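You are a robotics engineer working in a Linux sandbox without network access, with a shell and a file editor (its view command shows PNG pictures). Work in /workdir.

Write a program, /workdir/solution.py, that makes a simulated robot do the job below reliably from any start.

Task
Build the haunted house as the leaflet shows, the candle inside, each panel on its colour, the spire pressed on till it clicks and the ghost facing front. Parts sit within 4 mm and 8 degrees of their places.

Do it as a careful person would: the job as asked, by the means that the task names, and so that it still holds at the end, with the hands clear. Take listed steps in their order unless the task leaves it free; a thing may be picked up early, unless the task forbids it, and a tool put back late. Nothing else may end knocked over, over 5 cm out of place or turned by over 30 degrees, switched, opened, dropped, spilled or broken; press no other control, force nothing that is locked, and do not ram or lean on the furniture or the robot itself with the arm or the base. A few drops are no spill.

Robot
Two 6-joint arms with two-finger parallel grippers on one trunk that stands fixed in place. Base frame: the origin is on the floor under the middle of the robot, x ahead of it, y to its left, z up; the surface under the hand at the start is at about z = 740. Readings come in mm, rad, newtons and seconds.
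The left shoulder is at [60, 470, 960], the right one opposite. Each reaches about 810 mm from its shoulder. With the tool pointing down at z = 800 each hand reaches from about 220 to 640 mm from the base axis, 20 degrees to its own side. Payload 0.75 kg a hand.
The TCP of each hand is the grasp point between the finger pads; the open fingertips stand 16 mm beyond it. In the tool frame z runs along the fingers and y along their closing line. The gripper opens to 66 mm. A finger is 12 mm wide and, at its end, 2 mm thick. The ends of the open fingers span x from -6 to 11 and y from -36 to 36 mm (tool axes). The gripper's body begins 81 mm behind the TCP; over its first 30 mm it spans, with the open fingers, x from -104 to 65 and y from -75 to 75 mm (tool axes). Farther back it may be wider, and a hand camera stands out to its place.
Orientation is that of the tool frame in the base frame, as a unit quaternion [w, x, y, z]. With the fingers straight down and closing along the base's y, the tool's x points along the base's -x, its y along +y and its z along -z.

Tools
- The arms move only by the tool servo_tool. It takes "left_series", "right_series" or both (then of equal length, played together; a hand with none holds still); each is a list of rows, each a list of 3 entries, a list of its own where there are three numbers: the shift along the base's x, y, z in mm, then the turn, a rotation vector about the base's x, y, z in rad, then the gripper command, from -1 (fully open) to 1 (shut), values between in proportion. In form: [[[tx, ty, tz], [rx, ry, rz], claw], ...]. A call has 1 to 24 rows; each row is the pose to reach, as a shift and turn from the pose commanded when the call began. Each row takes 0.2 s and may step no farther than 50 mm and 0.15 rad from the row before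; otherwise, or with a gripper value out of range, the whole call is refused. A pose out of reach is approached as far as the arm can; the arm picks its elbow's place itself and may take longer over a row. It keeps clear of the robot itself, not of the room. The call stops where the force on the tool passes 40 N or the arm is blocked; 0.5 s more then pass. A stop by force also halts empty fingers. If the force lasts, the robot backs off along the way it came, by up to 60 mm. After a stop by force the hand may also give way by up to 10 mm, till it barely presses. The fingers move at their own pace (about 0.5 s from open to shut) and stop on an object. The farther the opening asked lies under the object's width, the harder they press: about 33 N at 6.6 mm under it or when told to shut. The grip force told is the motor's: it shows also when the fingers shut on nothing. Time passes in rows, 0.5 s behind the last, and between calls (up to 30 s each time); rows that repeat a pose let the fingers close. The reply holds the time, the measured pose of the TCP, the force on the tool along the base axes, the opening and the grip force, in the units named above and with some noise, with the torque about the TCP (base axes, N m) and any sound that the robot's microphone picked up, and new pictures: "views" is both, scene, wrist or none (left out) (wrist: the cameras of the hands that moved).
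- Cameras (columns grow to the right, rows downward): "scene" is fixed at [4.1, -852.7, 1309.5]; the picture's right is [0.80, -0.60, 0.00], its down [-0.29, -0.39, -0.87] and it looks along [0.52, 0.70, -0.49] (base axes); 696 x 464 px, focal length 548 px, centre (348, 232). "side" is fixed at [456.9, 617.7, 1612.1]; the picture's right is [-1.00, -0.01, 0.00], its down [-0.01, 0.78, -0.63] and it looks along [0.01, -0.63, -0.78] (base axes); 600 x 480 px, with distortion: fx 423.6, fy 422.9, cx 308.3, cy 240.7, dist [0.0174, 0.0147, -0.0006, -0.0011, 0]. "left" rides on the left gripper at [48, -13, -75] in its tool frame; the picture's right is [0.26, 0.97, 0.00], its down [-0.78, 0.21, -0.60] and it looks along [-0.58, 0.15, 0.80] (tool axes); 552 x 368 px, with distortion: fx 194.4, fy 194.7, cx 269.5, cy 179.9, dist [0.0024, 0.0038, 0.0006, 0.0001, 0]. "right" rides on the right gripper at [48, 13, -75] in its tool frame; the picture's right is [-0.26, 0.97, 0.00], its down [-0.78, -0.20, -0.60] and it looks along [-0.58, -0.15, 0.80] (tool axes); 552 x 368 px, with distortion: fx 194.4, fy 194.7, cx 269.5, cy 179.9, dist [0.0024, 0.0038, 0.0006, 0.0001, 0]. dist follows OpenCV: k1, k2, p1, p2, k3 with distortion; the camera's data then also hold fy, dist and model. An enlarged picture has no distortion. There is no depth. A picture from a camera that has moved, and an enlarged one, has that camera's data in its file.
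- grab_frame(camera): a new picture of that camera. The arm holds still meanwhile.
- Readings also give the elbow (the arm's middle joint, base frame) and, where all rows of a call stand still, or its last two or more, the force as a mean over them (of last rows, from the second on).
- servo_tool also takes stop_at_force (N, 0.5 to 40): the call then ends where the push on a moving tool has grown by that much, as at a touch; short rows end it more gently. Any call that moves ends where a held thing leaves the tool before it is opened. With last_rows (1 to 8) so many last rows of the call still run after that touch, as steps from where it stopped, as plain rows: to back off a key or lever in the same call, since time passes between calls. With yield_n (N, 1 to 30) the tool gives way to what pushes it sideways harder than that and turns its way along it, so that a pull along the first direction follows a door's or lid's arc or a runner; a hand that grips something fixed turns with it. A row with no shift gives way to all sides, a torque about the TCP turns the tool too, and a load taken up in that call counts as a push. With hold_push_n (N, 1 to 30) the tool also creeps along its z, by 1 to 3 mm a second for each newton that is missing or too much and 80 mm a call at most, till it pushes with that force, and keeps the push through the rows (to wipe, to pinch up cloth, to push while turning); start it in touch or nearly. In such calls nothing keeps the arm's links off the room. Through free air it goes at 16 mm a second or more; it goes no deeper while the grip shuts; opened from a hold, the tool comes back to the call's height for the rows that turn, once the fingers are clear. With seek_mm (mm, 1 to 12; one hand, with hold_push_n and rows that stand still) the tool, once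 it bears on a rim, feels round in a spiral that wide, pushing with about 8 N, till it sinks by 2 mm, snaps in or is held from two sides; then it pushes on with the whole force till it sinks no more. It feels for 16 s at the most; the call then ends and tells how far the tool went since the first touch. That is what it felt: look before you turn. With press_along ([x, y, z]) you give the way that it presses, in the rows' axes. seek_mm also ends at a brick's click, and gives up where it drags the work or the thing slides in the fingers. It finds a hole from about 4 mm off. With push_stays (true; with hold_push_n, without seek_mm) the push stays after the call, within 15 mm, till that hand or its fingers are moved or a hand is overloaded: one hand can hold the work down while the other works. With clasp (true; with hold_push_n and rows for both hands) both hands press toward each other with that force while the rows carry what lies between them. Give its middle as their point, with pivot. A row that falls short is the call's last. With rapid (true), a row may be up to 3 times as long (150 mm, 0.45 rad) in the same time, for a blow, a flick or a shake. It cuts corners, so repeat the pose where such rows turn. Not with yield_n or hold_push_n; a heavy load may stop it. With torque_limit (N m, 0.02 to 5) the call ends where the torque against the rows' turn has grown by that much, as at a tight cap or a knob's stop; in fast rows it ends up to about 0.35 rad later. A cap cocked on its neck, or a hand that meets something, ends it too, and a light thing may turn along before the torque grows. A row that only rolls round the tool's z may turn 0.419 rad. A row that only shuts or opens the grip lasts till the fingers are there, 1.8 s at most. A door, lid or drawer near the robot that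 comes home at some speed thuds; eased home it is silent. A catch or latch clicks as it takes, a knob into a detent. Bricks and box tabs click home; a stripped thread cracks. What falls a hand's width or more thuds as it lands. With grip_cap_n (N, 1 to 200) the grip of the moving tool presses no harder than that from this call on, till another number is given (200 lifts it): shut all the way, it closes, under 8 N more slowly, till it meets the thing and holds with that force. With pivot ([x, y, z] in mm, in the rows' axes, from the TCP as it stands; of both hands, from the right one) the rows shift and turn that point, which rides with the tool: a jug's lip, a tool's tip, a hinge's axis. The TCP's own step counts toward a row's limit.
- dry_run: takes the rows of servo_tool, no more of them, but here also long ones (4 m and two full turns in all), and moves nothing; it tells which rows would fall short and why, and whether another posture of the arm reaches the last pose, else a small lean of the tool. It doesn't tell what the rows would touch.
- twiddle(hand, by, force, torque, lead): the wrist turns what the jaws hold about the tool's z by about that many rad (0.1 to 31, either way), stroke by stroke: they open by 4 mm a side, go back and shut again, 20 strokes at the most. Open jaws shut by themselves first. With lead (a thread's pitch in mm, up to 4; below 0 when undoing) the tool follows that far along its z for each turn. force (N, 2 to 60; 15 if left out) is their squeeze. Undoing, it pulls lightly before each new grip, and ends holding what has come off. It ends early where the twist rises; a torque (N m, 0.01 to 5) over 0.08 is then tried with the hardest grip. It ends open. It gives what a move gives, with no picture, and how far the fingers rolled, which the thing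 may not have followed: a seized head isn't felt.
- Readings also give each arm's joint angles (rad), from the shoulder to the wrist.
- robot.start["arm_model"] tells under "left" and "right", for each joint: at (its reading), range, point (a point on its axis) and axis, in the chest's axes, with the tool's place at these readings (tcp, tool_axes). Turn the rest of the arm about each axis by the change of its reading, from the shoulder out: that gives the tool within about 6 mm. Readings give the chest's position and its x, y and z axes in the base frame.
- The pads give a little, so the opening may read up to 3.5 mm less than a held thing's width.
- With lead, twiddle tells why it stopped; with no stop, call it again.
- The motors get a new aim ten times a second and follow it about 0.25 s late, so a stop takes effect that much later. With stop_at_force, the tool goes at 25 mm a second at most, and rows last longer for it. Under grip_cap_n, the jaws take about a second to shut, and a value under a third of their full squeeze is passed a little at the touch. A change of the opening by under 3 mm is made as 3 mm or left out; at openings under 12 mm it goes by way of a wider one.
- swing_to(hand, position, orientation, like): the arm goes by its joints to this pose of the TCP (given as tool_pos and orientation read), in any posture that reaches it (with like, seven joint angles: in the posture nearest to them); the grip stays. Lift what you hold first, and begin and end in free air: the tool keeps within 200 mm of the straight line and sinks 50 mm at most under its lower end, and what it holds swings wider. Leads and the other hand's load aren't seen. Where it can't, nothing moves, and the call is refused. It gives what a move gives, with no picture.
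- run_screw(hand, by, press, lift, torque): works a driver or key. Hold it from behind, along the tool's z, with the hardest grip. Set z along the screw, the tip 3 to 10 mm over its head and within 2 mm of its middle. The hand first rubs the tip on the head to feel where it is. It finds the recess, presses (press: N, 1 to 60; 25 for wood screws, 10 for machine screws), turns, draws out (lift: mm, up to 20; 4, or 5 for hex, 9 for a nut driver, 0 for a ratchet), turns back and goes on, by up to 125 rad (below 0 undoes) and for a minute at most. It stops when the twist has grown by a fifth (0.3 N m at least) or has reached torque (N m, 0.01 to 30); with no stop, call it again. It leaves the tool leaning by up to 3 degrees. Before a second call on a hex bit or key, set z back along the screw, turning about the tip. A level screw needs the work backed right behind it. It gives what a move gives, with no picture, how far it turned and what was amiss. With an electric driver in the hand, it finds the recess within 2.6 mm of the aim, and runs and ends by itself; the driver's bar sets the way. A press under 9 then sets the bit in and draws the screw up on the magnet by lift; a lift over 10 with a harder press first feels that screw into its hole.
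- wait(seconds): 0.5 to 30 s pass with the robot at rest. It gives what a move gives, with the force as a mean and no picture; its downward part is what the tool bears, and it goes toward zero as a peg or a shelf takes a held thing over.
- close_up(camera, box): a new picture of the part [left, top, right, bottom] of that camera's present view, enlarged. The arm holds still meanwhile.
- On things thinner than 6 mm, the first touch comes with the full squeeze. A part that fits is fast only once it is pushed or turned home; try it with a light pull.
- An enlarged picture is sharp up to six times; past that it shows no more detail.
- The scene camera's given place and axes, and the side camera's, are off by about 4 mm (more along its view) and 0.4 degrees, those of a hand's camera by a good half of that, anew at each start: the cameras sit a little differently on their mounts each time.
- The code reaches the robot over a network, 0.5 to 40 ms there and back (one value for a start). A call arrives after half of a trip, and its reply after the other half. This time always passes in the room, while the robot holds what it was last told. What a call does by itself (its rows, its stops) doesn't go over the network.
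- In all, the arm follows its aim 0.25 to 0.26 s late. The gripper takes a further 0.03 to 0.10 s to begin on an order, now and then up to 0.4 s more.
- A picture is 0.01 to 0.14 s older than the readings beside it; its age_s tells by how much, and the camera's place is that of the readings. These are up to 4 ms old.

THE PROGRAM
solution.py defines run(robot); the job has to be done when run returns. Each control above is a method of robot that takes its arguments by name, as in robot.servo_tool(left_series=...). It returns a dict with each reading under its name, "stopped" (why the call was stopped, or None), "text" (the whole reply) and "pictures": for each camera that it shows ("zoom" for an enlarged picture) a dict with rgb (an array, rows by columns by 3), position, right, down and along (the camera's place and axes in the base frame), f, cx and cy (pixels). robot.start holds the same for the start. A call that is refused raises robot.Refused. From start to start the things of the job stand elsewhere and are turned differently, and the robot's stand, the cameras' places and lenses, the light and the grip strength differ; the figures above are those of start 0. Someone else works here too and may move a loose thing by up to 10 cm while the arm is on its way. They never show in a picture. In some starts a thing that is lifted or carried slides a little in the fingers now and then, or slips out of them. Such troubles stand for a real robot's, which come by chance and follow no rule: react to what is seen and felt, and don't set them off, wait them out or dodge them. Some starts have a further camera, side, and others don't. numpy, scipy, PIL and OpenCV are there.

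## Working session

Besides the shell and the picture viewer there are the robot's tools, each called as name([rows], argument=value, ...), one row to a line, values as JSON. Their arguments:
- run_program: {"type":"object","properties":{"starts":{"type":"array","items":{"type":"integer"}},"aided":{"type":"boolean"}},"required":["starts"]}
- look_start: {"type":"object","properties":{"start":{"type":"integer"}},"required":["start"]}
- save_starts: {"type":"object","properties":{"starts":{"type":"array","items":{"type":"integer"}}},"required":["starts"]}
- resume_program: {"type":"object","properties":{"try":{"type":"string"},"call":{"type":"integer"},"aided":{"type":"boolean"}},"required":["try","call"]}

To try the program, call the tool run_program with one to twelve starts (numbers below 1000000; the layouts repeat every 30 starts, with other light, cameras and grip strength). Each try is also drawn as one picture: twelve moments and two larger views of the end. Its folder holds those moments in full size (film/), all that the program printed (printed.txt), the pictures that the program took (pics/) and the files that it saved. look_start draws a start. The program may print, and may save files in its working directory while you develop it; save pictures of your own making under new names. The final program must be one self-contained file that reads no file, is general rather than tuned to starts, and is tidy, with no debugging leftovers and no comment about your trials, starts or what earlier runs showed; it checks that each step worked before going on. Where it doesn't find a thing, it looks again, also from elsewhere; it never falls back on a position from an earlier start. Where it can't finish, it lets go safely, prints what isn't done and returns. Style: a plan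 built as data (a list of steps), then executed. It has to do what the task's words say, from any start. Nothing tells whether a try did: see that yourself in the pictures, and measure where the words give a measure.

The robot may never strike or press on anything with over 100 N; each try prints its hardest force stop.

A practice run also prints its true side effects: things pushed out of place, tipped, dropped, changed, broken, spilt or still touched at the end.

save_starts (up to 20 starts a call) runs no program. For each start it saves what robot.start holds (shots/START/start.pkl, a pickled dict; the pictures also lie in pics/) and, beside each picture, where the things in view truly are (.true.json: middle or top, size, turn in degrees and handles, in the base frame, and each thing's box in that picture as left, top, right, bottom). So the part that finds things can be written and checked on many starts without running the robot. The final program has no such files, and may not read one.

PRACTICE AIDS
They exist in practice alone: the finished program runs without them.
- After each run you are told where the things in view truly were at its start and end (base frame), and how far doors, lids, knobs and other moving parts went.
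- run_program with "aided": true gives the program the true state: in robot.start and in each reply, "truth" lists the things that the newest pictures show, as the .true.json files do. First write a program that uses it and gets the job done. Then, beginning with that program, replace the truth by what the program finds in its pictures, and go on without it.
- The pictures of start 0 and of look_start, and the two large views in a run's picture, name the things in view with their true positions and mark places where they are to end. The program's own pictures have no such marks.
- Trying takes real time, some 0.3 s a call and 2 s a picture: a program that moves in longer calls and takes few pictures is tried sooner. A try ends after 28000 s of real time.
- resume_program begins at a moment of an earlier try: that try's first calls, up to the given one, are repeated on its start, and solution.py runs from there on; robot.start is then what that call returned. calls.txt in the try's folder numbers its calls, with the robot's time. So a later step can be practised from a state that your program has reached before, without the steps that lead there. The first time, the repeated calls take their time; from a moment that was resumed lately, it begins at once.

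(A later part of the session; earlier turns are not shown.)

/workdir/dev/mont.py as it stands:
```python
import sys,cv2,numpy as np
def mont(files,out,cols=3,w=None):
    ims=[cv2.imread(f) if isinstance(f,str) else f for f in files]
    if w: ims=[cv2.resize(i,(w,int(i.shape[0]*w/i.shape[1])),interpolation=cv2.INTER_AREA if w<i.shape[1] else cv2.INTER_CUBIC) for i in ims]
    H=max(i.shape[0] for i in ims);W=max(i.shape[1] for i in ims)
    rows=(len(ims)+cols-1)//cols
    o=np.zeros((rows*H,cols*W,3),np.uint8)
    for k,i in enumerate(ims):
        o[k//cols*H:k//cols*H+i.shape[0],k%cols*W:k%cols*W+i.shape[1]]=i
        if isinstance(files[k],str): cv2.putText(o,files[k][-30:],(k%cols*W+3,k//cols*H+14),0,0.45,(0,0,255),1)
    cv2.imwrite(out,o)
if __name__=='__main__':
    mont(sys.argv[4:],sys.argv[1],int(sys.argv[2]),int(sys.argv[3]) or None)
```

run_program(starts=[171,172,173,174,175,176,177,178,179,180,181,182])

```text
start 171: the program ran to its end; ended at 1306 s after 769 calls; force stops 0; side effects: none; picture: runs/034_start171/film.png
truly, at the start (base frame, mm): haunted house base middle [503.0, -9.0, 761.0], turned -111.0 degrees; battery candle middle [305.0, 110.0, 767.0], turned 88.0 degrees; corner post middle [597.0, -223.0, 810.0], turned -90.0 degrees; corner post middle [597.0, -281.0, 810.0], turned -90.0 degrees; corner post middle [597.0, -339.0, 810.0], turned -90.0 degrees; corner post middle [596.0, -397.0, 810.0], turned -90.0 degrees; door panel middle [550.0, 395.0, 795.0], turned -87.0 degrees; bat panel middle [454.0, 390.0, 795.0], turned -87.0 degrees; cat panel middle [598.0, 398.0, 795.0], turned -87.0 degrees; web panel middle [502.0, 392.0, 795.0], turned -87.0 degrees; ceiling plate middle [327.0, 361.0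, 784.0], turned -84.0 degrees; house roof middle [374.0, -430.0, 775.0], turned -72.0 degrees; bare tree middle [607.0, 274.0, 811.0], turned -87.0 degrees; little ghost middle [584.0, -478.0, 773.0], turned 59.0 degrees; picket fence middle [464.0, 266.0, 773.0], turned -87.0 degrees; picket fence middle [535.0, 270.0, 773.0], turned -87.0 degrees
truly, at the end (base frame, mm): haunted house base middle [388.0, 47.0, 761.0], turned -111.0 degrees; battery candle middle [424.0, 34.0, 785.0], turned 71.0 degrees; corner post middle [396.0, 98.0, 822.0], turned -20.0 degrees; corner post middle [360.0, 4.0, 822.0], turned -21.0 degrees; corner post middle [490.0, 63.0, 822.0], turned -111.0 degrees; corner post middle [455.0, -31.0, 822.0], turned -21.0 degrees; door panel middle [379.0, 50.0, 821.0], turned -111.0 degrees; bat panel middle [408.0, -13.0, 821.0], turned 160.0 degrees; cat panel middle [443.0, 80.0, 821.0], turned -20.0 degrees; web panel middle [472.0, 16.0, 821.0], turned 69.0 degrees; ceiling plate middle [426.0, 33.0, 916.0], turned 160.0 degrees; house roof middle [425.0, 33.0, 913.0], turned -110.0 degrees; bare tree middle [463.0, 134.0, 823.0], turned -111.0 degrees; little ghost middle [327.0, -43.0, 792.0], turned -110.0 degrees; picket fence middle [328.0, 161.0, 785.0], turned -111.0 degrees; picket fence middle [269.0, 1.0, 785.0], turned 69.0 degrees
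The haunted house is built.
time 1842 cpu 121

start 172: the program ran to its end; ended at 1767 s after 1081 calls; force stops 0; side effects: none; picture: runs/034_start172/film.png
truly, at the start (base frame, mm): haunted house base middle [497.0, 52.0, 761.0], turned 104.0 degrees; battery candle middle [321.0, 290.0, 767.0], turned -83.0 degrees; corner post middle [575.0, -209.0, 810.0], turned -92.0 degrees; corner post middle [573.0, -267.0, 810.0], turned -92.0 degrees; corner post middle [570.0, -325.0, 810.0], turned -92.0 degrees; corner post middle [568.0, -383.0, 810.0], turned -92.0 degrees; door panel middle [571.0, 447.0, 795.0], turned -96.0 degrees; bat panel middle [475.0, 456.0, 795.0], turned -96.0 degrees; cat panel middle [619.0, 442.0, 795.0], turned -96.0 degrees; web panel middle [523.0, 451.0, 795.0], turned -96.0 degrees; ceiling plate middle [345.0, 459.0, 784.0], turned -180.0 degrees; house roof middle [379.0, -413.0, 775.0], turned -92.0 degrees; bare tree middle [609.0, 319.0, 811.0], turned -96.0 degrees; little ghost middle [502.0, -351.0, 780.0], turned -92.0 degrees; picket fence middle [466.0, 333.0, 773.0], turned -96.0 degrees; picket fence middle [537.0, 326.0, 773.0], turned -96.0 degrees
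truly, at the end (base frame, mm): haunted house base middle [377.0, 68.0, 761.0], turned 101.0 degrees; battery candle middle [337.0, 61.0, 785.0], turned -157.0 degrees; corner post middle [396.0, 21.0, 822.0], turned -79.0 degrees; corner post middle [377.0, 120.0, 822.0], turned -78.0 degrees; corner post middle [298.0, 2.0, 822.0], turned 11.0 degrees; corner post middle [279.0, 100.0, 822.0], turned 11.0 degrees; door panel middle [386.0, 70.0, 821.0], turned 101.0 degrees; bat panel middle [328.0, 109.0, 821.0], turned -169.0 degrees; cat panel middle [347.0, 12.0, 821.0], turned -169.0 degrees; web panel middle [289.0, 51.0, 821.0], turned 101.0 degrees; ceiling plate middle [338.0, 61.0, 916.0], turned 101.0 degrees; house roof middle [339.0, 62.0, 913.0], turned 101.0 degrees; bare tree middle [359.0, -45.0, 823.0], turned -78.0 degrees; little ghost middle [381.0, 177.0, 792.0], turned 101.0 degrees; picket fence middle [486.0, 3.0, 785.0], turned 101.0 degrees; picket fence middle [454.0, 170.0, 785.0], turned -79.0 degrees
The haunted house is built.
time 2582 cpu 191

start 173: the program ran to its end; ended at 1340 s after 804 calls; force stops 0; side effects: none; picture: runs/034_start173/film.png
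truly, at the start (base frame, mm): haunted house base middle [433.0, 100.0, 761.0], turned -18.0 degrees; battery candle middle [382.0, 355.0, 767.0], turned -36.0 degrees; corner post middle [601.0, -114.0, 810.0], turned -92.0 degrees; corner post middle [599.0, -172.0, 810.0], turned -92.0 degrees; corner post middle [596.0, -230.0, 810.0], turned -92.0 degrees; corner post middle [594.0, -288.0, 810.0], turned -92.0 degrees; door panel middle [571.0, 511.0, 795.0], turned -93.0 degrees; bat panel middle [475.0, 516.0, 795.0], turned -93.0 degrees; cat panel middle [619.0, 509.0, 795.0], turned -93.0 degrees; web panel middle [523.0, 513.0, 795.0], turned -93.0 degrees; ceiling plate middle [342.0, 494.0, 784.0], turned -90.0 degrees; house roof middle [336.0, -272.0, 775.0], turned -97.0 degrees; bare tree middle [616.0, 385.0, 811.0], turned -93.0 degrees; little ghost middle [473.0, -381.0, 773.0], turned -115.0 degrees; picket fence middle [472.0, 392.0, 773.0], turned -93.0 degrees; picket fence middle [544.0, 388.0, 773.0], turned -93.0 degrees
truly, at the end (base frame, mm): haunted house base middle [380.0, 23.0, 761.0], turned -12.0 degrees; battery candle middle [387.0, 62.0, 785.0], turned -62.0 degrees; corner post middle [329.0, 24.0, 822.0], turned -103.0 degrees; corner post middle [427.0, 3.0, 822.0], turned -11.0 degrees; corner post middle [350.0, 122.0, 822.0], turned -12.0 degrees; corner post middle [448.0, 101.0, 822.0], turned -102.0 degrees; door panel middle [378.0, 13.0, 821.0], turned -12.0 degrees; bat panel middle [437.0, 52.0, 821.0], turned -102.0 degrees; cat panel middle [340.0, 73.0, 821.0], turned 78.0 degrees; web panel middle [399.0, 112.0, 821.0], turned 168.0 degrees; ceiling plate middle [389.0, 63.0, 916.0], turned -12.0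 degrees; house roof middle [389.0, 63.0, 913.0], turned -103.0 degrees; bare tree middle [283.0, 85.0, 823.0], turned -12.0 degrees; little ghost middle [479.0, -23.0, 792.0], turned -12.0 degrees; picket fence middle [277.0, -51.0, 785.0], turned 168.0 degrees; picket fence middle [443.0, -87.0, 785.0], turned -12.0 degrees
the orange panel is not where it was; trying again
The haunted house is built.
time 2042 cpu 122

start 174: the program ran to its end; ended at 1337 s after 796 calls; force stops 0; side effects: none; picture: runs/034_start174/film.png
truly, at the start (base frame, mm): haunted house base middle [445.0, 2.0, 761.0], turned -1.0 degrees; battery candle middle [313.0, 176.0, 767.0], turned -91.0 degrees; corner post middle [571.0, -257.0, 810.0], turned -87.0 degrees; corner post middle [574.0, -315.0, 810.0], turned -87.0 degrees; corner post middle [576.0, -373.0, 810.0], turned -87.0 degrees; corner post middle [579.0, -431.0, 810.0], turned -87.0 degrees; door panel middle [508.0, 401.0, 795.0], turned -93.0 degrees; bat panel middle [412.0, 406.0, 795.0], turned -93.0 degrees; cat panel middle [556.0, 399.0, 795.0], turned -93.0 degrees; web panel middle [460.0, 404.0, 795.0], turned -93.0 degrees; ceiling plate middle [278.0, 355.0, 784.0], turned -76.0 degrees; house roof middle [342.0, -349.0, 775.0], turned 98.0 degrees; bare tree middle [552.0, 275.0, 811.0], turned -93.0 degrees; little ghost middle [511.0, -405.0, 780.0], turned -87.0 degrees; picket fence middle [409.0, 282.0, 773.0], turned -93.0 degrees; picket fence middle [480.0, 279.0, 773.0], turned -93.0 degrees
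truly, at the end (base frame, mm): haunted house base middle [345.0, -26.0, 761.0], turned 7.0 degrees; battery candle middle [339.0, 13.0, 785.0], turned 178.0 degrees; corner post middle [296.0, -42.0, 822.0], turned 7.0 degrees; corner post middle [396.0, -30.0, 822.0], turned 7.0 degrees; corner post middle [284.0, 58.0, 822.0], turned 6.0 degrees; corner post middle [384.0, 70.0, 822.0], turned -83.0 degrees; door panel middle [346.0, -36.0, 821.0], turned -173.0 degrees; bat panel middle [390.0, 20.0, 821.0], turned 97.0 degrees; cat panel middle [290.0, 9.0, 821.0], turned -83.0 degrees; web panel middle [334.0, 64.0, 821.0], turned 7.0 degrees; ceiling plate middle [340.0, 14.0, 916.0], turned 97.0 degrees; house roof middle [340.0, 14.0, 913.0], turned 97.0 degrees; bare tree middle [233.0, 1.0, 823.0], turned 6.0 degrees; little ghost middle [453.0, -38.0, 792.0], turned 7.0 degrees; picket fence middle [271.0, -130.0, 785.0], turned -173.0 degrees; picket fence middle [440.0, -110.0, 785.0], turned 7.0 degrees
The haunted house is built.
time 2058 cpu 123

start 175: the program ran to its end; ended at 1658 s after 1002 calls; force stops 0; side effects: none; picture: runs/034_start175/film.png
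truly, at the start (base frame, mm): haunted house base middle [424.0, 2.0, 761.0], turned -159.0 degrees; battery candle middle [353.0, 238.0, 767.0], turned -90.0 degrees; corner post middle [631.0, -237.0, 810.0], turned -118.0 degrees; corner post middle [604.0, -288.0, 810.0], turned -118.0 degrees; corner post middle [577.0, -339.0, 810.0], turned -118.0 degrees; corner post middle [549.0, -390.0, 810.0], turned -118.0 degrees; door panel middle [533.0, 404.0, 795.0], turned -84.0 degrees; bat panel middle [438.0, 394.0, 795.0], turned -84.0 degrees; cat panel middle [581.0, 409.0, 795.0], turned -84.0 degrees; web panel middle [486.0, 399.0, 795.0], turned -84.0 degrees; ceiling plate middle [320.0, 342.0, 784.0], turned 3.0 degrees; house roof middle [346.0, -433.0, 775.0], turned 0.0 degrees; bare tree middle [596.0, 286.0, 811.0], turned -84.0 degrees; little ghost middle [623.0, -478.0, 773.0], turned 72.0 degrees; picket fence middle [453.0, 271.0, 773.0], turned -84.0 degrees; picket fence middle [525.0, 278.0, 773.0], turned -84.0 degrees
truly, at the end (base frame, mm): haunted house base middle [353.0, -29.0, 761.0], turned -166.0 degrees; battery candle middle [362.0, -69.0, 785.0], turned 171.0 degrees; corner post middle [399.0, -7.0, 822.0], turned -76.0 degrees; corner post middle [303.0, -31.0, 822.0], turned -76.0 degrees; corner post middle [424.0, -105.0, 822.0], turned -75.0 degrees; corner post middle [327.0, -129.0, 822.0], turned -77.0 degrees; door panel middle [351.0, -19.0, 821.0], turned -166.0 degrees; bat panel middle [315.0, -81.0, 821.0], turned 104.0 degrees; cat panel middle [411.0, -57.0, 821.0], turned -76.0 degrees; web panel middle [376.0, -117.0, 821.0], turned 14.0 degrees; ceiling plate middle [364.0, -68.0, 916.0], turned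 -166.0 degrees; house roof middle [364.0, -69.0, 913.0], turned -76.0 degrees; bare tree middle [467.0, -42.0, 823.0], turned -165.0 degrees; little ghost middle [244.0, -30.0, 792.0], turned -166.0 degrees; picket fence middle [412.0, 84.0, 785.0], turned -166.0 degrees; picket fence middle [248.0, 43.0, 785.0], turned -166.0 degrees
The haunted house is built.
time 2396 cpu 145

start 176: the program ran to its end; ended at 1431 s after 839 calls; force stops 0; side effects: none; picture: runs/034_start176/film.png
truly, at the start (base frame, mm): haunted house base middle [504.0, -2.0, 761.0], turned 2.0 degrees; battery candle middle [414.0, 221.0, 767.0], turned 159.0 degrees; corner post middle [646.0, -202.0, 810.0], turned -101.0 degrees; corner post middle [635.0, -259.0, 810.0], turned -101.0 degrees; corner post middle [624.0, -315.0, 810.0], turned -101.0 degrees; corner post middle [613.0, -372.0, 810.0], turned -101.0 degrees; door panel middle [620.0, 329.0, 795.0], turned -92.0 degrees; bat panel middle [524.0, 333.0, 795.0], turned -92.0 degrees; cat panel middle [668.0, 327.0, 795.0], turned -92.0 degrees; web panel middle [572.0, 331.0, 795.0], turned -92.0 degrees; ceiling plate middle [384.0, 468.0, 784.0], turned -160.0 degrees; house roof middle [396.0, -354.0, 775.0], turned 30.0 degrees; bare tree middle [666.0, 203.0, 811.0], turned -92.0 degrees; little ghost middle [521.0, -435.0, 754.0], turned 168.0 degrees; picket fence middle [522.0, 209.0, 773.0], turned -92.0 degrees; picket fence middle [594.0, 206.0, 773.0], turned -92.0 degrees
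truly, at the end (base frame, mm): haunted house base middle [390.0, -14.0, 761.0], turned 12.0 degrees; battery candle middle [380.0, 26.0, 785.0], turned -122.0 degrees; corner post middle [343.0, -34.0, 822.0], turned 13.0 degrees; corner post middle [441.0, -13.0, 822.0], turned -78.0 degrees; corner post middle [322.0, 63.0, 822.0], turned 12.0 degrees; corner post middle [420.0, 85.0, 822.0], turned -167.0 degrees; door panel middle [392.0, -23.0, 821.0], turned 12.0 degrees; bat panel middle [431.0, 37.0, 821.0], turned 102.0 degrees; cat panel middle [333.0, 15.0, 821.0], turned -78.0 degrees; web panel middle [371.0, 74.0, 821.0], turned 12.0 degrees; ceiling plate middle [382.0, 25.0, 916.0], turned 13.0 degrees; house roof middle [382.0, 26.0, 913.0], turned 12.0 degrees; bare tree middle [276.0, 2.0, 823.0], turned 12.0 degrees; little ghost middle [499.0, -15.0, 792.0], turned 12.0 degrees; picket fence middle [328.0, -125.0, 785.0], turned -168.0 degrees; picket fence middle [494.0, -88.0, 785.0], turned 13.0 degrees
the post 3 has slid in the fingers; trying again
the pumpkin slipped out; trying again
The haunted house is built.
time 2076 cpu 130

start 177: the program ran to its end; ended at 1389 s after 821 calls; force stops 0; side effects: none; picture: runs/034_start177/film.png
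truly, at the start (base frame, mm): haunted house base middle [492.0, 88.0, 761.0], turned -6.0 degrees; battery candle middle [332.0, 331.0, 767.0], turned 47.0 degrees; corner post middle [624.0, -115.0, 810.0], turned -96.0 degrees; corner post middle [618.0, -173.0, 810.0], turned -96.0 degrees; corner post middle [612.0, -230.0, 810.0], turned -96.0 degrees; corner post middle [606.0, -288.0, 810.0], turned -96.0 degrees; door panel middle [589.0, 478.0, 795.0], turned -89.0 degrees; bat panel middle [493.0, 477.0, 795.0], turned -89.0 degrees; cat panel middle [637.0, 479.0, 795.0], turned -89.0 degrees; web panel middle [541.0, 477.0, 795.0], turned -89.0 degrees; ceiling plate middle [333.0, 512.0, 784.0], turned -153.0 degrees; house roof middle [365.0, -156.0, 775.0], turned -108.0 degrees; bare tree middle [642.0, 355.0, 811.0], turned -89.0 degrees; little ghost middle [500.0, -357.0, 773.0], turned 178.0 degrees; picket fence middle [498.0, 353.0, 773.0], turned -89.0 degrees; picket fence middle [570.0, 354.0, 773.0], turned -89.0 degrees
truly, at the end (base frame, mm): haunted house base middle [347.0, 124.0, 761.0], turned 9.0 degrees; battery candle middle [340.0, 164.0, 785.0], turned 33.0 degrees; corner post middle [299.0, 107.0, 822.0], turned 9.0 degrees; corner post middle [398.0, 122.0, 822.0], turned 8.0 degrees; corner post middle [284.0, 206.0, 822.0], turned 8.0 degrees; corner post middle [384.0, 220.0, 822.0], turned -82.0 degrees; door panel middle [349.0, 115.0, 821.0], turned 9.0 degrees; bat panel middle [390.0, 171.0, 821.0], turned -82.0 degrees; cat panel middle [292.0, 156.0, 821.0], turned -81.0 degrees; web panel middle [334.0, 213.0, 821.0], turned 8.0 degrees; ceiling plate middle [341.0, 163.0, 916.0], turned 99.0 degrees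; house roof middle [341.0, 163.0, 913.0], turned 9.0 degrees; bare tree middle [235.0, 148.0, 823.0], turned 8.0 degrees; little ghost middle [456.0, 115.0, 792.0], turned 8.0 degrees; picket fence middle [277.0, 17.0, 785.0], turned 9.0 degrees; picket fence middle [445.0, 43.0, 785.0], turned 8.0 degrees
the pumpkin is not where it was; trying again
The haunted house is built.
time 1974 cpu 129

start 178: the program ran to its end; ended at 1447 s after 876 calls; force stops 0; side effects: none; picture: runs/034_start178/film.png
truly, at the start (base frame, mm): haunted house base middle [501.0, -8.0, 761.0], turned -70.0 degrees; battery candle middle [316.0, 204.0, 767.0], turned -87.0 degrees; corner post middle [580.0, -241.0, 810.0], turned -85.0 degrees; corner post middle [585.0, -298.0, 810.0], turned -85.0 degrees; corner post middle [590.0, -356.0, 810.0], turned -85.0 degrees; corner post middle [594.0, -414.0, 810.0], turned -85.0 degrees; door panel middle [547.0, 409.0, 795.0], turned -77.0 degrees; bat panel middle [453.0, 387.0, 795.0], turned -77.0 degrees; cat panel middle [593.0, 421.0, 795.0], turned -77.0 degrees; web panel middle [500.0, 398.0, 795.0], turned -77.0 degrees; ceiling plate middle [321.0, 342.0, 784.0], turned 80.0 degrees; house roof middle [356.0, -334.0, 775.0], turned -16.0 degrees; bare tree middle [624.0, 301.0, 811.0], turned -77.0 degrees; little ghost middle [525.0, -391.0, 780.0], turned -85.0 degrees; picket fence middle [484.0, 267.0, 773.0], turned -77.0 degrees; picket fence middle [554.0, 284.0, 773.0], turned -77.0 degrees
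truly, at the end (base frame, mm): haunted house base middle [369.0, 50.0, 761.0], turned -61.0 degrees; battery candle middle [403.0, 69.0, 785.0], turned 89.0 degrees; corner post middle [336.0, 89.0, 822.0], turned -61.0 degrees; corner post middle [384.0, 1.0, 822.0], turned -61.0 degrees; corner post middle [424.0, 137.0, 822.0], turned -151.0 degrees; corner post middle [472.0, 49.0, 822.0], turned -152.0 degrees; door panel middle [360.0, 46.0, 821.0], turned -61.0 degrees; bat panel middle [427.0, 25.0, 821.0], turned -152.0 degrees; cat panel middle [379.0, 113.0, 821.0], turned 29.0 degrees; web panel middle [447.0, 94.0, 821.0], turned -61.0 degrees; ceiling plate middle [404.0, 69.0, 916.0], turned -61.0 degrees; house roof middle [403.0, 69.0, 913.0], turned 119.0 degrees; bare tree middle [352.0, 164.0, 823.0], turned -61.0 degrees; little ghost middle [398.0, -55.0, 792.0], turned -61.0 degrees; picket fence middle [245.0, 79.0, 785.0], turned 119.0 degrees; picket fence middle [327.0, -70.0, 785.0], turned 119.0 degrees
the post 1 has slid in the fingers; trying again
the fence 2 has slid in the fingers; trying again
The haunted house is built.
time 2274 cpu 127

start 179: the program ran to its end; ended at 1538 s after 916 calls; force stops 0; side effects: none; picture: runs/034_start179/film.png
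truly, at the start (base frame, mm): haunted house base middle [512.0, -25.0, 761.0], turned 101.0 degrees; battery candle middle [321.0, 147.0, 767.0], turned 160.0 degrees; corner post middle [570.0, -265.0, 810.0], turned -85.0 degrees; corner post middle [576.0, -323.0, 810.0], turned -85.0 degrees; corner post middle [581.0, -380.0, 810.0], turned -85.0 degrees; corner post middle [587.0, -438.0, 810.0], turned -85.0 degrees; door panel middle [533.0, 380.0, 795.0], turned -74.0 degrees; bat panel middle [441.0, 354.0, 795.0], turned -74.0 degrees; cat panel middle [580.0, 393.0, 795.0], turned -74.0 degrees; web panel middle [487.0, 367.0, 795.0], turned -74.0 degrees; ceiling plate middle [307.0, 380.0, 784.0], turned 92.0 degrees; house roof middle [354.0, -313.0, 775.0], turned 55.0 degrees; bare tree middle [616.0, 274.0, 811.0], turned -74.0 degrees; little ghost middle [535.0, -520.0, 754.0], turned -167.0 degrees; picket fence middle [477.0, 235.0, 773.0], turned -74.0 degrees; picket fence middle [546.0, 255.0, 773.0], turned -74.0 degrees
truly, at the end (base frame, mm): haunted house base middle [362.0, 15.0, 761.0], turned 97.0 degrees; battery candle middle [321.0, 11.0, 785.0], turned -143.0 degrees; corner post middle [378.0, -33.0, 822.0], turned 7.0 degrees; corner post middle [365.0, 66.0, 822.0], turned 7.0 degrees; corner post middle [278.0, -45.0, 822.0], turned 7.0 degrees; corner post middle [266.0, 54.0, 822.0], turned 7.0 degrees; door panel middle [371.0, 16.0, 821.0], turned 97.0 degrees; bat panel middle [315.0, 60.0, 821.0], turned 7.0 degrees; cat panel middle [327.0, -39.0, 821.0], turned 7.0 degrees; web panel middle [272.0, 4.0, 821.0], turned -83.0 degrees; ceiling plate middle [322.0, 11.0, 916.0], turned -83.0 degrees; house roof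 middle [321.0, 11.0, 913.0], turned -173.0 degrees; bare tree middle [335.0, -97.0, 823.0], turned -83.0 degrees; little ghost middle [374.0, 124.0, 792.0], turned 97.0 degrees; picket fence middle [467.0, -57.0, 785.0], turned 97.0 degrees; picket fence middle [445.0, 111.0, 785.0], turned -83.0 degrees
The haunted house is built.
time 2263 cpu 132

start 180: the program ran to its end; ended at 1366 s after 804 calls; force stops 0; side effects: none; picture: runs/034_start180/film.png
truly, at the start (base frame, mm): haunted house base middle [445.0, -40.0, 761.0], turned -25.0 degrees; battery candle middle [304.0, 161.0, 767.0], turned -84.0 degrees; corner post middle [587.0, -282.0, 810.0], turned -89.0 degrees; corner post middle [588.0, -340.0, 810.0], turned -89.0 degrees; corner post middle [590.0, -398.0, 810.0], turned -89.0 degrees; corner post middle [591.0, -456.0, 810.0], turned -89.0 degrees; door panel middle [546.0, 362.0, 795.0], turned -91.0 degrees; bat panel middle [450.0, 364.0, 795.0], turned -91.0 degrees; cat panel middle [594.0, 362.0, 795.0], turned -91.0 degrees; web panel middle [498.0, 363.0, 795.0], turned -91.0 degrees; ceiling plate middle [331.0, 291.0, 784.0], turned -96.0 degrees; house roof middle [353.0, -418.0, 775.0], turned 167.0 degrees; bare tree middle [595.0, 238.0, 811.0], turned -91.0 degrees; little ghost middle [579.0, -542.0, 773.0], turned -34.0 degrees; picket fence middle [451.0, 240.0, 773.0], turned -91.0 degrees; picket fence middle [523.0, 239.0, 773.0], turned -91.0 degrees
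truly, at the end (base frame, mm): haunted house base middle [389.0, 19.0, 761.0], turned -17.0 degrees; battery candle middle [400.0, 58.0, 785.0], turned -170.0 degrees; corner post middle [338.0, 24.0, 822.0], turned -17.0 degrees; corner post middle [434.0, -5.0, 822.0], turned -17.0 degrees; corner post middle [368.0, 120.0, 822.0], turned 74.0 degrees; corner post middle [464.0, 91.0, 822.0], turned -107.0 degrees; door panel middle [387.0, 9.0, 821.0], turned 163.0 degrees; bat panel middle [449.0, 43.0, 821.0], turned 73.0 degrees; cat panel middle [354.0, 73.0, 821.0], turned -107.0 degrees; web panel middle [416.0, 106.0, 821.0], turned -17.0 degrees; ceiling plate middle [401.0, 58.0, 916.0], turned -17.0 degrees; house roof middle [402.0, 58.0, 913.0], turned -17.0 degrees; bare tree middle [297.0, 89.0, 823.0], turned -17.0 degrees; little ghost middle [483.0, -36.0, 792.0], turned -17.0 degrees; picket fence middle [280.0, -46.0, 785.0], turned -17.0 degrees; picket fence middle [442.0, -97.0, 785.0], turned -18.0 degrees
the yellow panel has slid in the fingers; trying again
the pumpkin has slid in the fingers; trying again
the fence 2 is not where it was; trying again
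The haunted house is built.
time 1989 cpu 125

start 181: the program ran to its end; ended at 1423 s after 869 calls; force stops 0; side effects: none; picture: runs/034_start181/film.png
truly, at the start (base frame, mm): haunted house base middle [413.0, -73.0, 761.0], turned 88.0 degrees; battery candle middle [456.0, 117.0, 767.0], turned -112.0 degrees; corner post middle [627.0, -316.0, 810.0], turned -101.0 degrees; corner post middle [616.0, -373.0, 810.0], turned -101.0 degrees; corner post middle [605.0, -429.0, 810.0], turned -101.0 degrees; corner post middle [594.0, -486.0, 810.0], turned -101.0 degrees; door panel middle [627.0, 276.0, 795.0], turned -89.0 degrees; bat panel middle [531.0, 275.0, 795.0], turned -89.0 degrees; cat panel middle [675.0, 277.0, 795.0], turned -89.0 degrees; web panel middle [579.0, 276.0, 795.0], turned -89.0 degrees; ceiling plate middle [391.0, 416.0, 784.0], turned -93.0 degrees; house roof middle [380.0, -444.0, 775.0], turned -110.0 degrees; bare tree middle [679.0, 153.0, 811.0], turned -89.0 degrees; little ghost middle [523.0, -555.0, 754.0], turned 172.0 degrees; picket fence middle [535.0, 151.0, 773.0], turned -89.0 degrees; picket fence middle [607.0, 152.0, 773.0], turned -89.0 degrees
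truly, at the end (base frame, mm): haunted house base middle [414.0, -72.0, 761.0], turned 89.0 degrees; battery candle middle [374.0, -72.0, 785.0], turned -165.0 degrees; corner post middle [423.0, -123.0, 822.0], turned -1.0 degrees; corner post middle [425.0, -23.0, 822.0], turned -1.0 degrees; corner post middle [323.0, -120.0, 822.0], turned -1.0 degrees; corner post middle [325.0, -20.0, 822.0], turned -2.0 degrees; door panel middle [424.0, -73.0, 821.0], turned -92.0 degrees; bat panel middle [376.0, -22.0, 821.0], turned 178.0 degrees; cat panel middle [373.0, -121.0, 821.0], turned -1.0 degrees; web panel middle [324.0, -71.0, 821.0], turned -91.0 degrees; ceiling plate middle [374.0, -72.0, 916.0], turned 89.0 degrees; house roof middle [374.0, -72.0, 913.0], turned -91.0 degrees; bare tree middle [372.0, -179.0, 823.0], turned -91.0 degrees; little ghost middle [442.0, 33.0, 792.0], turned 89.0 degrees; picket fence middle [507.0, -160.0, 785.0], turned -91.0 degrees; picket fence middle [511.0, 10.0, 785.0], turned -91.0 degrees
the pumpkin is not where it was; trying again
The haunted house is built.
time 2085 cpu 122

start 182: the program ran to its end; ended at 1416 s after 825 calls; force stops 0; side effects: none; picture: runs/034_start182/film.png
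truly, at the start (base frame, mm): haunted house base middle [447.0, -37.0, 761.0], turned -91.0 degrees; battery candle middle [328.0, 182.0, 767.0], turned 171.0 degrees; corner post middle [554.0, -246.0, 810.0], turned -86.0 degrees; corner post middle [558.0, -304.0, 810.0], turned -86.0 degrees; corner post middle [562.0, -362.0, 810.0], turned -86.0 degrees; corner post middle [566.0, -420.0, 810.0], turned -86.0 degrees; door panel middle [580.0, 396.0, 795.0], turned -102.0 degrees; bat panel middle [486.0, 416.0, 795.0], turned -102.0 degrees; cat panel middle [627.0, 387.0, 795.0], turned -102.0 degrees; web panel middle [533.0, 406.0, 795.0], turned -102.0 degrees; ceiling plate middle [334.0, 375.0, 784.0], turned -94.0 degrees; house roof middle [322.0, -397.0, 775.0], turned -168.0 degrees; bare tree middle [605.0, 265.0, 811.0], turned -102.0 degrees; little ghost middle [498.0, -395.0, 780.0], turned -86.0 degrees; picket fence middle [464.0, 294.0, 773.0], turned -102.0 degrees; picket fence middle [534.0, 279.0, 773.0], turned -102.0 degrees
truly, at the end (base frame, mm): haunted house base middle [358.0, 48.0, 761.0], turned -83.0 degrees; battery candle middle [397.0, 53.0, 785.0], turned -84.0 degrees; corner post middle [341.0, 96.0, 822.0], turned 7.0 degrees; corner post middle [354.0, -3.0, 822.0], turned 8.0 degrees; corner post middle [441.0, 108.0, 822.0], turned 97.0 degrees; corner post middle [453.0, 9.0, 822.0], turned -84.0 degrees; door panel middle [348.0, 46.0, 821.0], turned 97.0 degrees; bat panel middle [403.0, 4.0, 821.0], turned 7.0 degrees; cat panel middle [391.0, 102.0, 821.0], turned 7.0 degrees; web panel middle [447.0, 59.0, 821.0], turned -83.0 degrees; ceiling plate middle [398.0, 53.0, 916.0], turned 97.0 degrees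; house roof middle [398.0, 53.0, 913.0], turned 7.0 degrees; bare tree middle [383.0, 160.0, 823.0], turned -83.0 degrees; little ghost middle [346.0, -61.0, 792.0], turned -83.0 degrees; picket fence middle [253.0, 120.0, 785.0], turned -83.0 degrees; picket fence middle [274.0, -49.0, 785.0], turned 97.0 degrees
the fence 2 has slid in the fingers; trying again
the fence 2 is not where it was; trying again
The haunted house is built.
time 2254 cpu 127
```

```bash
cd /workdir && cp -r src src_bak9; fs=""; for d in runs/034_*; do fs="$fs $(ls $d/fit/*.jpg | tail -2 | head -1)"; done; python dev/mont.py /tmp/m.png 4 480 $fs; grep -h 'INSPECT' runs/034_*/log.txt | sed 's/.*spire/spire/' | cut -c1-130; grep -c 'snap' runs/034_*/log.txt
```

```text
1833 INSPECT {'post 3': 1.2, 'ceiling': 1.06, 'roof': 1.07, 'pumpkin': 1.2, 'tree': 1.02, 'fence 1': 1.16, 'ghost': 1.23, 'fence 2
2578 INSPECT {'post 2': 1.06, 'ceiling': 1.19, 'roof': 1.03, 'ghost': 1.24, 'fence 2': 0.96, 'fence 1': 1.11, 'post 3': 1.1, 'pump
2036 INSPECT {'post 3': 1.14, 'roof': 1.1, 'tree': 1.08, 'fence 1': 1.04, 'post 1': 1.05, 'fence 2': 1.01, 'pumpkin': 1.12}
2050 INSPECT {'post 4': 1.05, 'roof': 0.98, 'fence 2': 1.07, 'tree': 1.03, 'post 2': 1.17, 'ceiling': 1.1, 'pumpkin': 1.23, 'ghost
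2390 INSPECT {'post 2': 1.14, 'roof': 1.02, 'ghost': 1.18, 'tree': 1.15, 'fence 1': 1.03, 'fence 2': 0.99, 'post 1': 1.13, 'pumpki
2071 INSPECT {'post 4': 1.1, 'roof': 1.06, 'fence 2': 1.13, 'tree': 1.08, 'pumpkin': 1.22, 'fence 1': 1.06}
1968 INSPECT {'post 3': 1.09, 'post 4': 1.03, 'roof': 1.02, 'ghost': 1.14, 'tree': 1.07, 'fence 2': 1.22, 'post 1': 1.19, 'pumpkin
2268 INSPECT {'post 3': 1.08, 'ceiling': 1.21, 'roof': 1.06, 'tree': 1.11, 'fence 1': 1.04, 'pumpkin': 1.22, 'post 4': 1.18, 'ghos
2256 INSPECT {'post 4': 1.13, 'ceiling': 1.13, 'roof': 1.06, 'ghost': 1.17, 'fence 2': 1.03, 'fence 1': 1.04, 'post 1': 1.17, 'pos
1984 INSPECT {'post 3': 0.94, 'roof': 1.08, 'tree': 1.08, 'fence 1': 1.04, 'pumpkin': 1.2, 'fence 2': 1.04}
spire': 1.18}
2250 INSPECT {'post 1': 1.15, 'post 3': 1.2, 'ceiling': 1.1, 'roof': 1.06, 'pumpkin': 1.2, 'tree': 1.07, 'fence 1': 1.03, 'ghost':
runs/034_start171/log.txt:1
runs/034_start172/log.txt:1
runs/034_start173/log.txt:1
runs/034_start174/log.txt:1
runs/034_start175/log.txt:1
runs/034_start176/log.txt:1
runs/034_start177/log.txt:1
runs/034_start178/log.txt:1
runs/034_start179/log.txt:1
runs/034_start180/log.txt:1
runs/034_start181/log.txt:1
runs/034_start182/log.txt:1
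```

View /tmp/m.png

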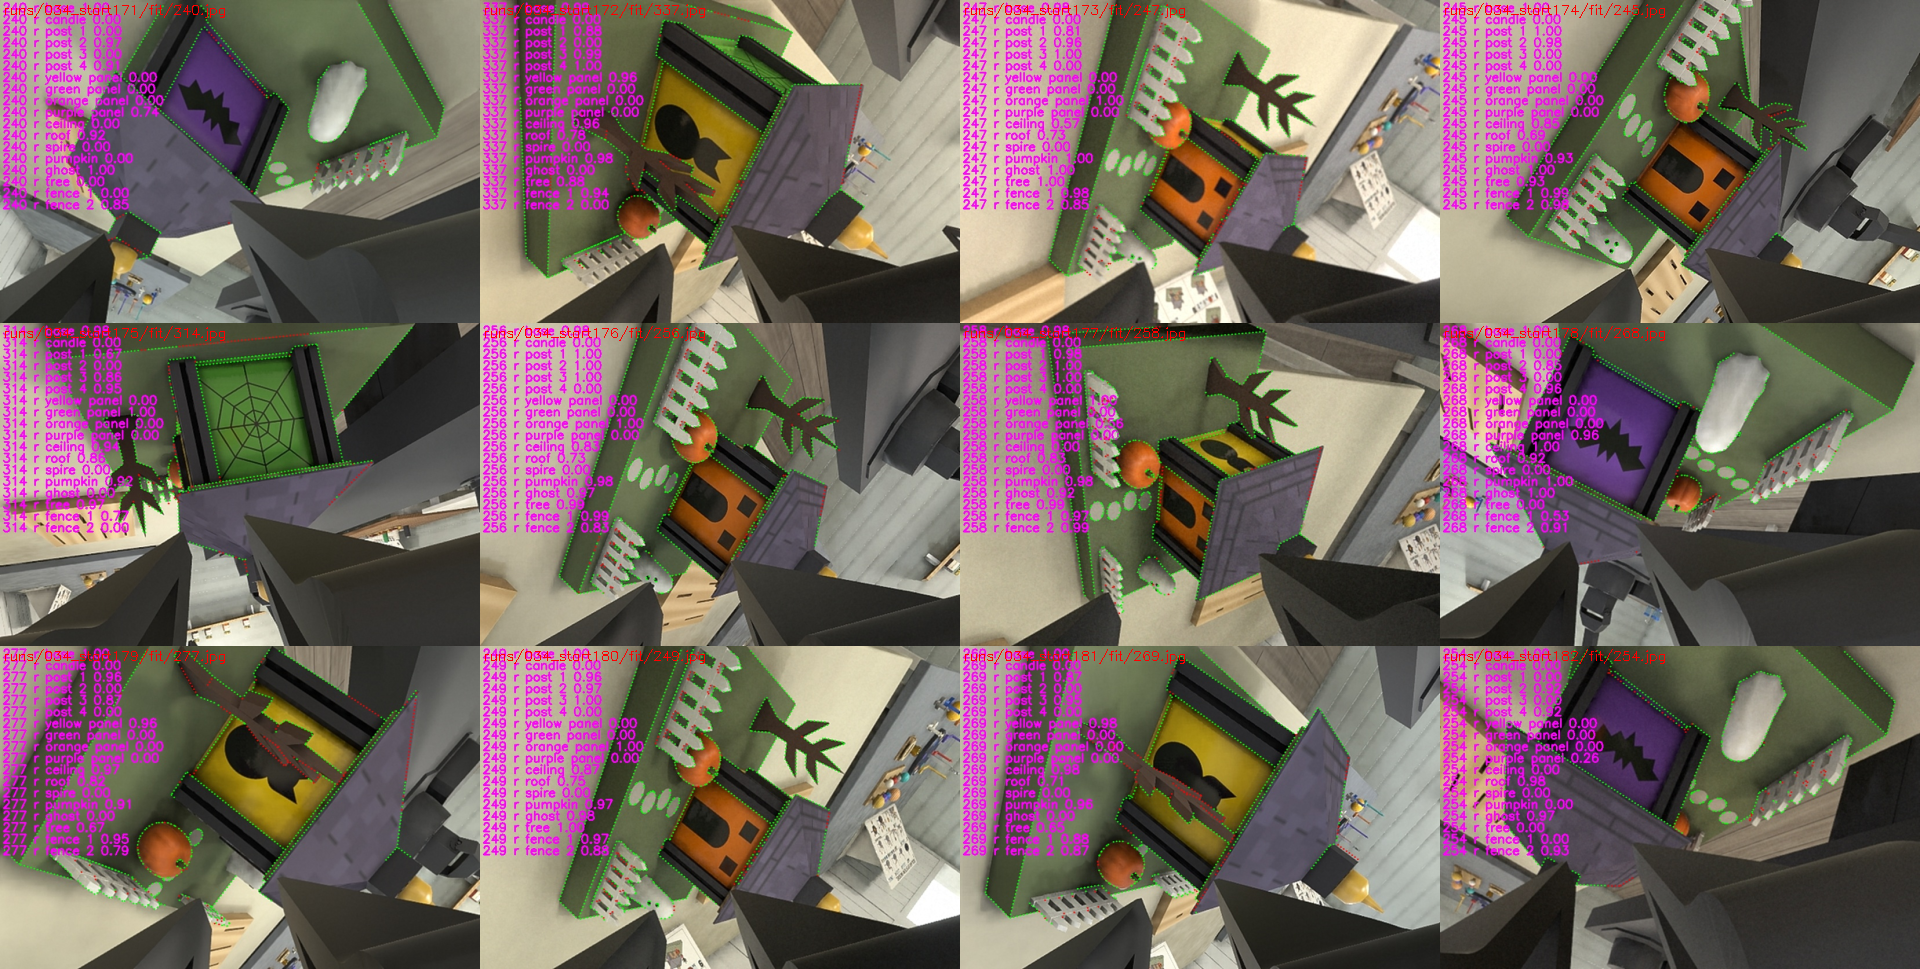

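```bash
cd /workdir; ls; ls runs | tail -15; wc -l src/*.py; cat dev/build.py
```

```text
dev
pics
runs
shots
solution.py
src
src_bak1
src_bak2
src_bak3
src_bak4
src_bak5
src_bak6
src_bak7
src_bak8
src_bak9
start0
v
033_start168
033_start169
033_start170
034_start171
034_start172
034_start173
034_start174
034_start175
034_start176
034_start177
034_start178
034_start179
034_start180
034_start181
034_start182
   244 src/a_math.py
   209 src/b_models.py
   372 src/c_world.py
   254 src/d_see.py
   118 src/e_scene.py
   187 src/f_move.py
   354 src/g_find.py
   287 src/h_route.py
   317 src/i_handle.py
   242 src/j_build.py
    39 src/z_plan.py
  2623 total
"build.py final | dev | resume RUNDIR STATEFILE : writes solution.py"
import sys,glob,re
mode=sys.argv[1]
src=''.join(open(f).read() for f in sorted(glob.glob('/workdir/src/[a-z]_*.py')))
if mode=='final':
    src=re.sub(r'^ *L\(.*\)\n','',src,flags=re.M)
else:
    src+='''

import sys; sys.path.insert(0,'/workdir/dev')
import hooks
_run=run
def run(robot):
    hooks.main(globals(),robot,_run,%r)
'''%(sys.argv[2] if mode=='resume' else None)
compile(src,'solution.py','exec'); open('/workdir/solution.py','w').write(src); print(len(src.split('\n')),'lines')
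```

```bash
cd /workdir; for s in 172 175 174; do d=$(ls -d runs/034_start$s); echo $d; wc -l $d/calls.txt $d/log.txt; tail -2 $d/calls.txt | cut -c1-150; awk '{print $2}' $d/calls.txt | head -3; done; head -5 runs/034_start172/calls.txt | cut -c1-200
```

```text
runs/034_start172
  1081 runs/034_start172/calls.txt
  1211 runs/034_start172/log.txt
  2292 total
1080 1763.0 s servo_tool
1081 1767.2 s servo_tool
0.9
1.6
6.2
runs/034_start175
 1002 runs/034_start175/calls.txt
 1164 runs/034_start175/log.txt
 2166 total
1001 1653.3 s servo_tool
1002 1658.0 s servo_tool
0.9
1.6
6.0
runs/034_start174
  796 runs/034_start174/calls.txt
  972 runs/034_start174/log.txt
 1768 total
795 1335.9 s servo_tool
796 1336.6 s servo_tool
1.4
2.1
6.7
1 0.9 s swing_to
2 1.6 s swing_to
3 6.2 s servo_tool
4 6.9 s servo_tool
5 10.4 s servo_tool
```

```bash
cd /workdir; for s in 171 172 173 174 175 176 177 178 179 180 181 182; do echo -n "$s: $(wc -l < runs/034_start$s/calls.txt) ; "; done; echo; sed -n 1,30p runs/034_start172/log.txt | cut -c1-160; grep -c . runs/034_start172/printed.txt; awk '{print $2,$3}' runs/034_start172/log.txt | sed 's/[0-9.-]\+//g' | sort | uniq -c | sort -rn | head -30
```

```text
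171: 769 ; 172: 1081 ; 173: 804 ; 174: 796 ; 175: 1002 ; 176: 839 ; 177: 821 ; 178: 876 ; 179: 916 ; 180: 804 ; 181: 869 ; 182: 825 ; 
   0 ===== survey base 0 cpu 0
   8   p1 l base sh 0.98 n 227 su 4 [  6.8  -6.6 -10.    1.5   0.5  -1.4]
   8   p1 l base sh 0.25 n 92 su 1 [ -6.2   3.4 -10.7   1.4   0.6   5.9]
   8   p1 l base sh 0.11 n 33 su 4 [31.9 38.5 -1.3  3.2 -3.1 -8.7]
   8   p1 l base sh 0.99 n 272 su 0 [ 0.6 -0.5 -0.3 -0.  -0.1 -0. ]
  12   p2 l base sh 1.00 n 614 su 1 [ 6.  10.3 -2.9  0.4  1.   0.9]
  15   p3 l base sh 1.00 n 698 su 2 [ 0.3 -2.8  2.6 -0.3 -0.2 -0. ]
  19   p4 l base sh 1.00 n 581 su 1 [-0.3  1.4 -0.9  0.   0.   0.1]
  29   p5 l base sh 0.94 n 665 su 1 [ 1.1 -0.8  0.6 -0.2  0.   0.1]
  33   p6 l base sh 1.00 n 700 su 0 [ 0.7  0.6 -0.  -0.  -0.1  0. ]
  50   p10 r base sh 0.99 n 294 su 1 [-11.4 -21.5 -17.3  -3.    1.1   1.2]
  54   p11 r base sh 0.97 n 683 su 1 [ 2.4  1.2  2.5  0.3 -0.3 -0.2]
  59   p12 r base sh 0.98 n 557 su 0 [-0.9  0.6  0.4 -0.   0.   0. ]
  64   p13 r base sh 0.99 n 595 su 1 [-0.1 -0.3 -1.4 -0.2  0.2  0. ]
  67   p14 r base sh 1.00 n 700 su 1 [-0.   1.  -0.9  0.  -0.   0.1]
  71   p15 r base sh 1.00 n 700 su 0 [ 0.1 -0.6 -0.5 -0.1  0.  -0.1]
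 101   p19 r post rack sh 0.88 n 577 su 0 [ 0.7 -0.2  0.5  0.1 -0.2 -1. ]
 101   p19 r post rack sh 0.14 n 74 su 2 [-5.  -0.7  0.2  0.   0.   7.4]
 101   p19 r post rack sh 0.22 n 77 su 0 [-0.9 -0.6 -0.6  0.3  0.   2.9]
 101   p19 r post rack sh 0.83 n 292 su 0 [ 0.  -0.1 -0.1  0.   0.  -0. ]
 107   p20 r post rack sh 0.79 n 281 su 0 [ 0.2 -0.  -0.4 -0.  -0.   0. ]
 107   p20 r post rack sh 0.79 n 281 su 0 [ 0.2 -0.1 -0.5 -0.  -0.   0. ]
 107 search post rack True
 117   p21 l panel rack sh 0.72 n 382 su 3 [ 0.5  1.5 -0.7 -1.3 -0.8 -0.9]
 117   p21 l panel rack sh 0.20 n 133 su 1 [ 0.5 -2.   1.1 -0.5 -0.4 -1.8]
 118   p21 l panel rack sh 0.13 n 60 su 3 [ 0.9 -9.7 -0.2 -0.6  1.  -4.4]
 118   p21 l panel rack sh 0.91 n 235 su 5 [ 0.9 -1.   0.1  0.   0.  -0.4]
 124   p22 l panel rack sh 0.98 n 252 su 3 [ 0.2 -0.9  0.6  0.4 -0.1 -0.1]
 124 search panel rack True
 129   p23 r roof sh 0.95 n 258 su 2 [-0.5 -0.2  0.6 -0.5  0.4 -8.1]
2
    396 p r
    396 p l
    136 miss 
     71 at 
     29 reach miss
     27 grip 
     25 lifted [
     25 is down
     20 route pumpkin
     17 ===== install
      8 PLACED post
      4 route post
      4 PLACED fence
      2 route ghost
      2 route fence
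      2 press 
      2 PLACED yellow
      2 PLACED tree
      2 PLACED spire
      2 PLACED roof
      2 PLACED purple
      2 PLACED pumpkin
      2 PLACED orange
      2 PLACED green
      2 PLACED ghost
      2 PLACED ceiling
      2 PLACED candle
      2 ===== slide
      1 towed [
      1 tow [
```

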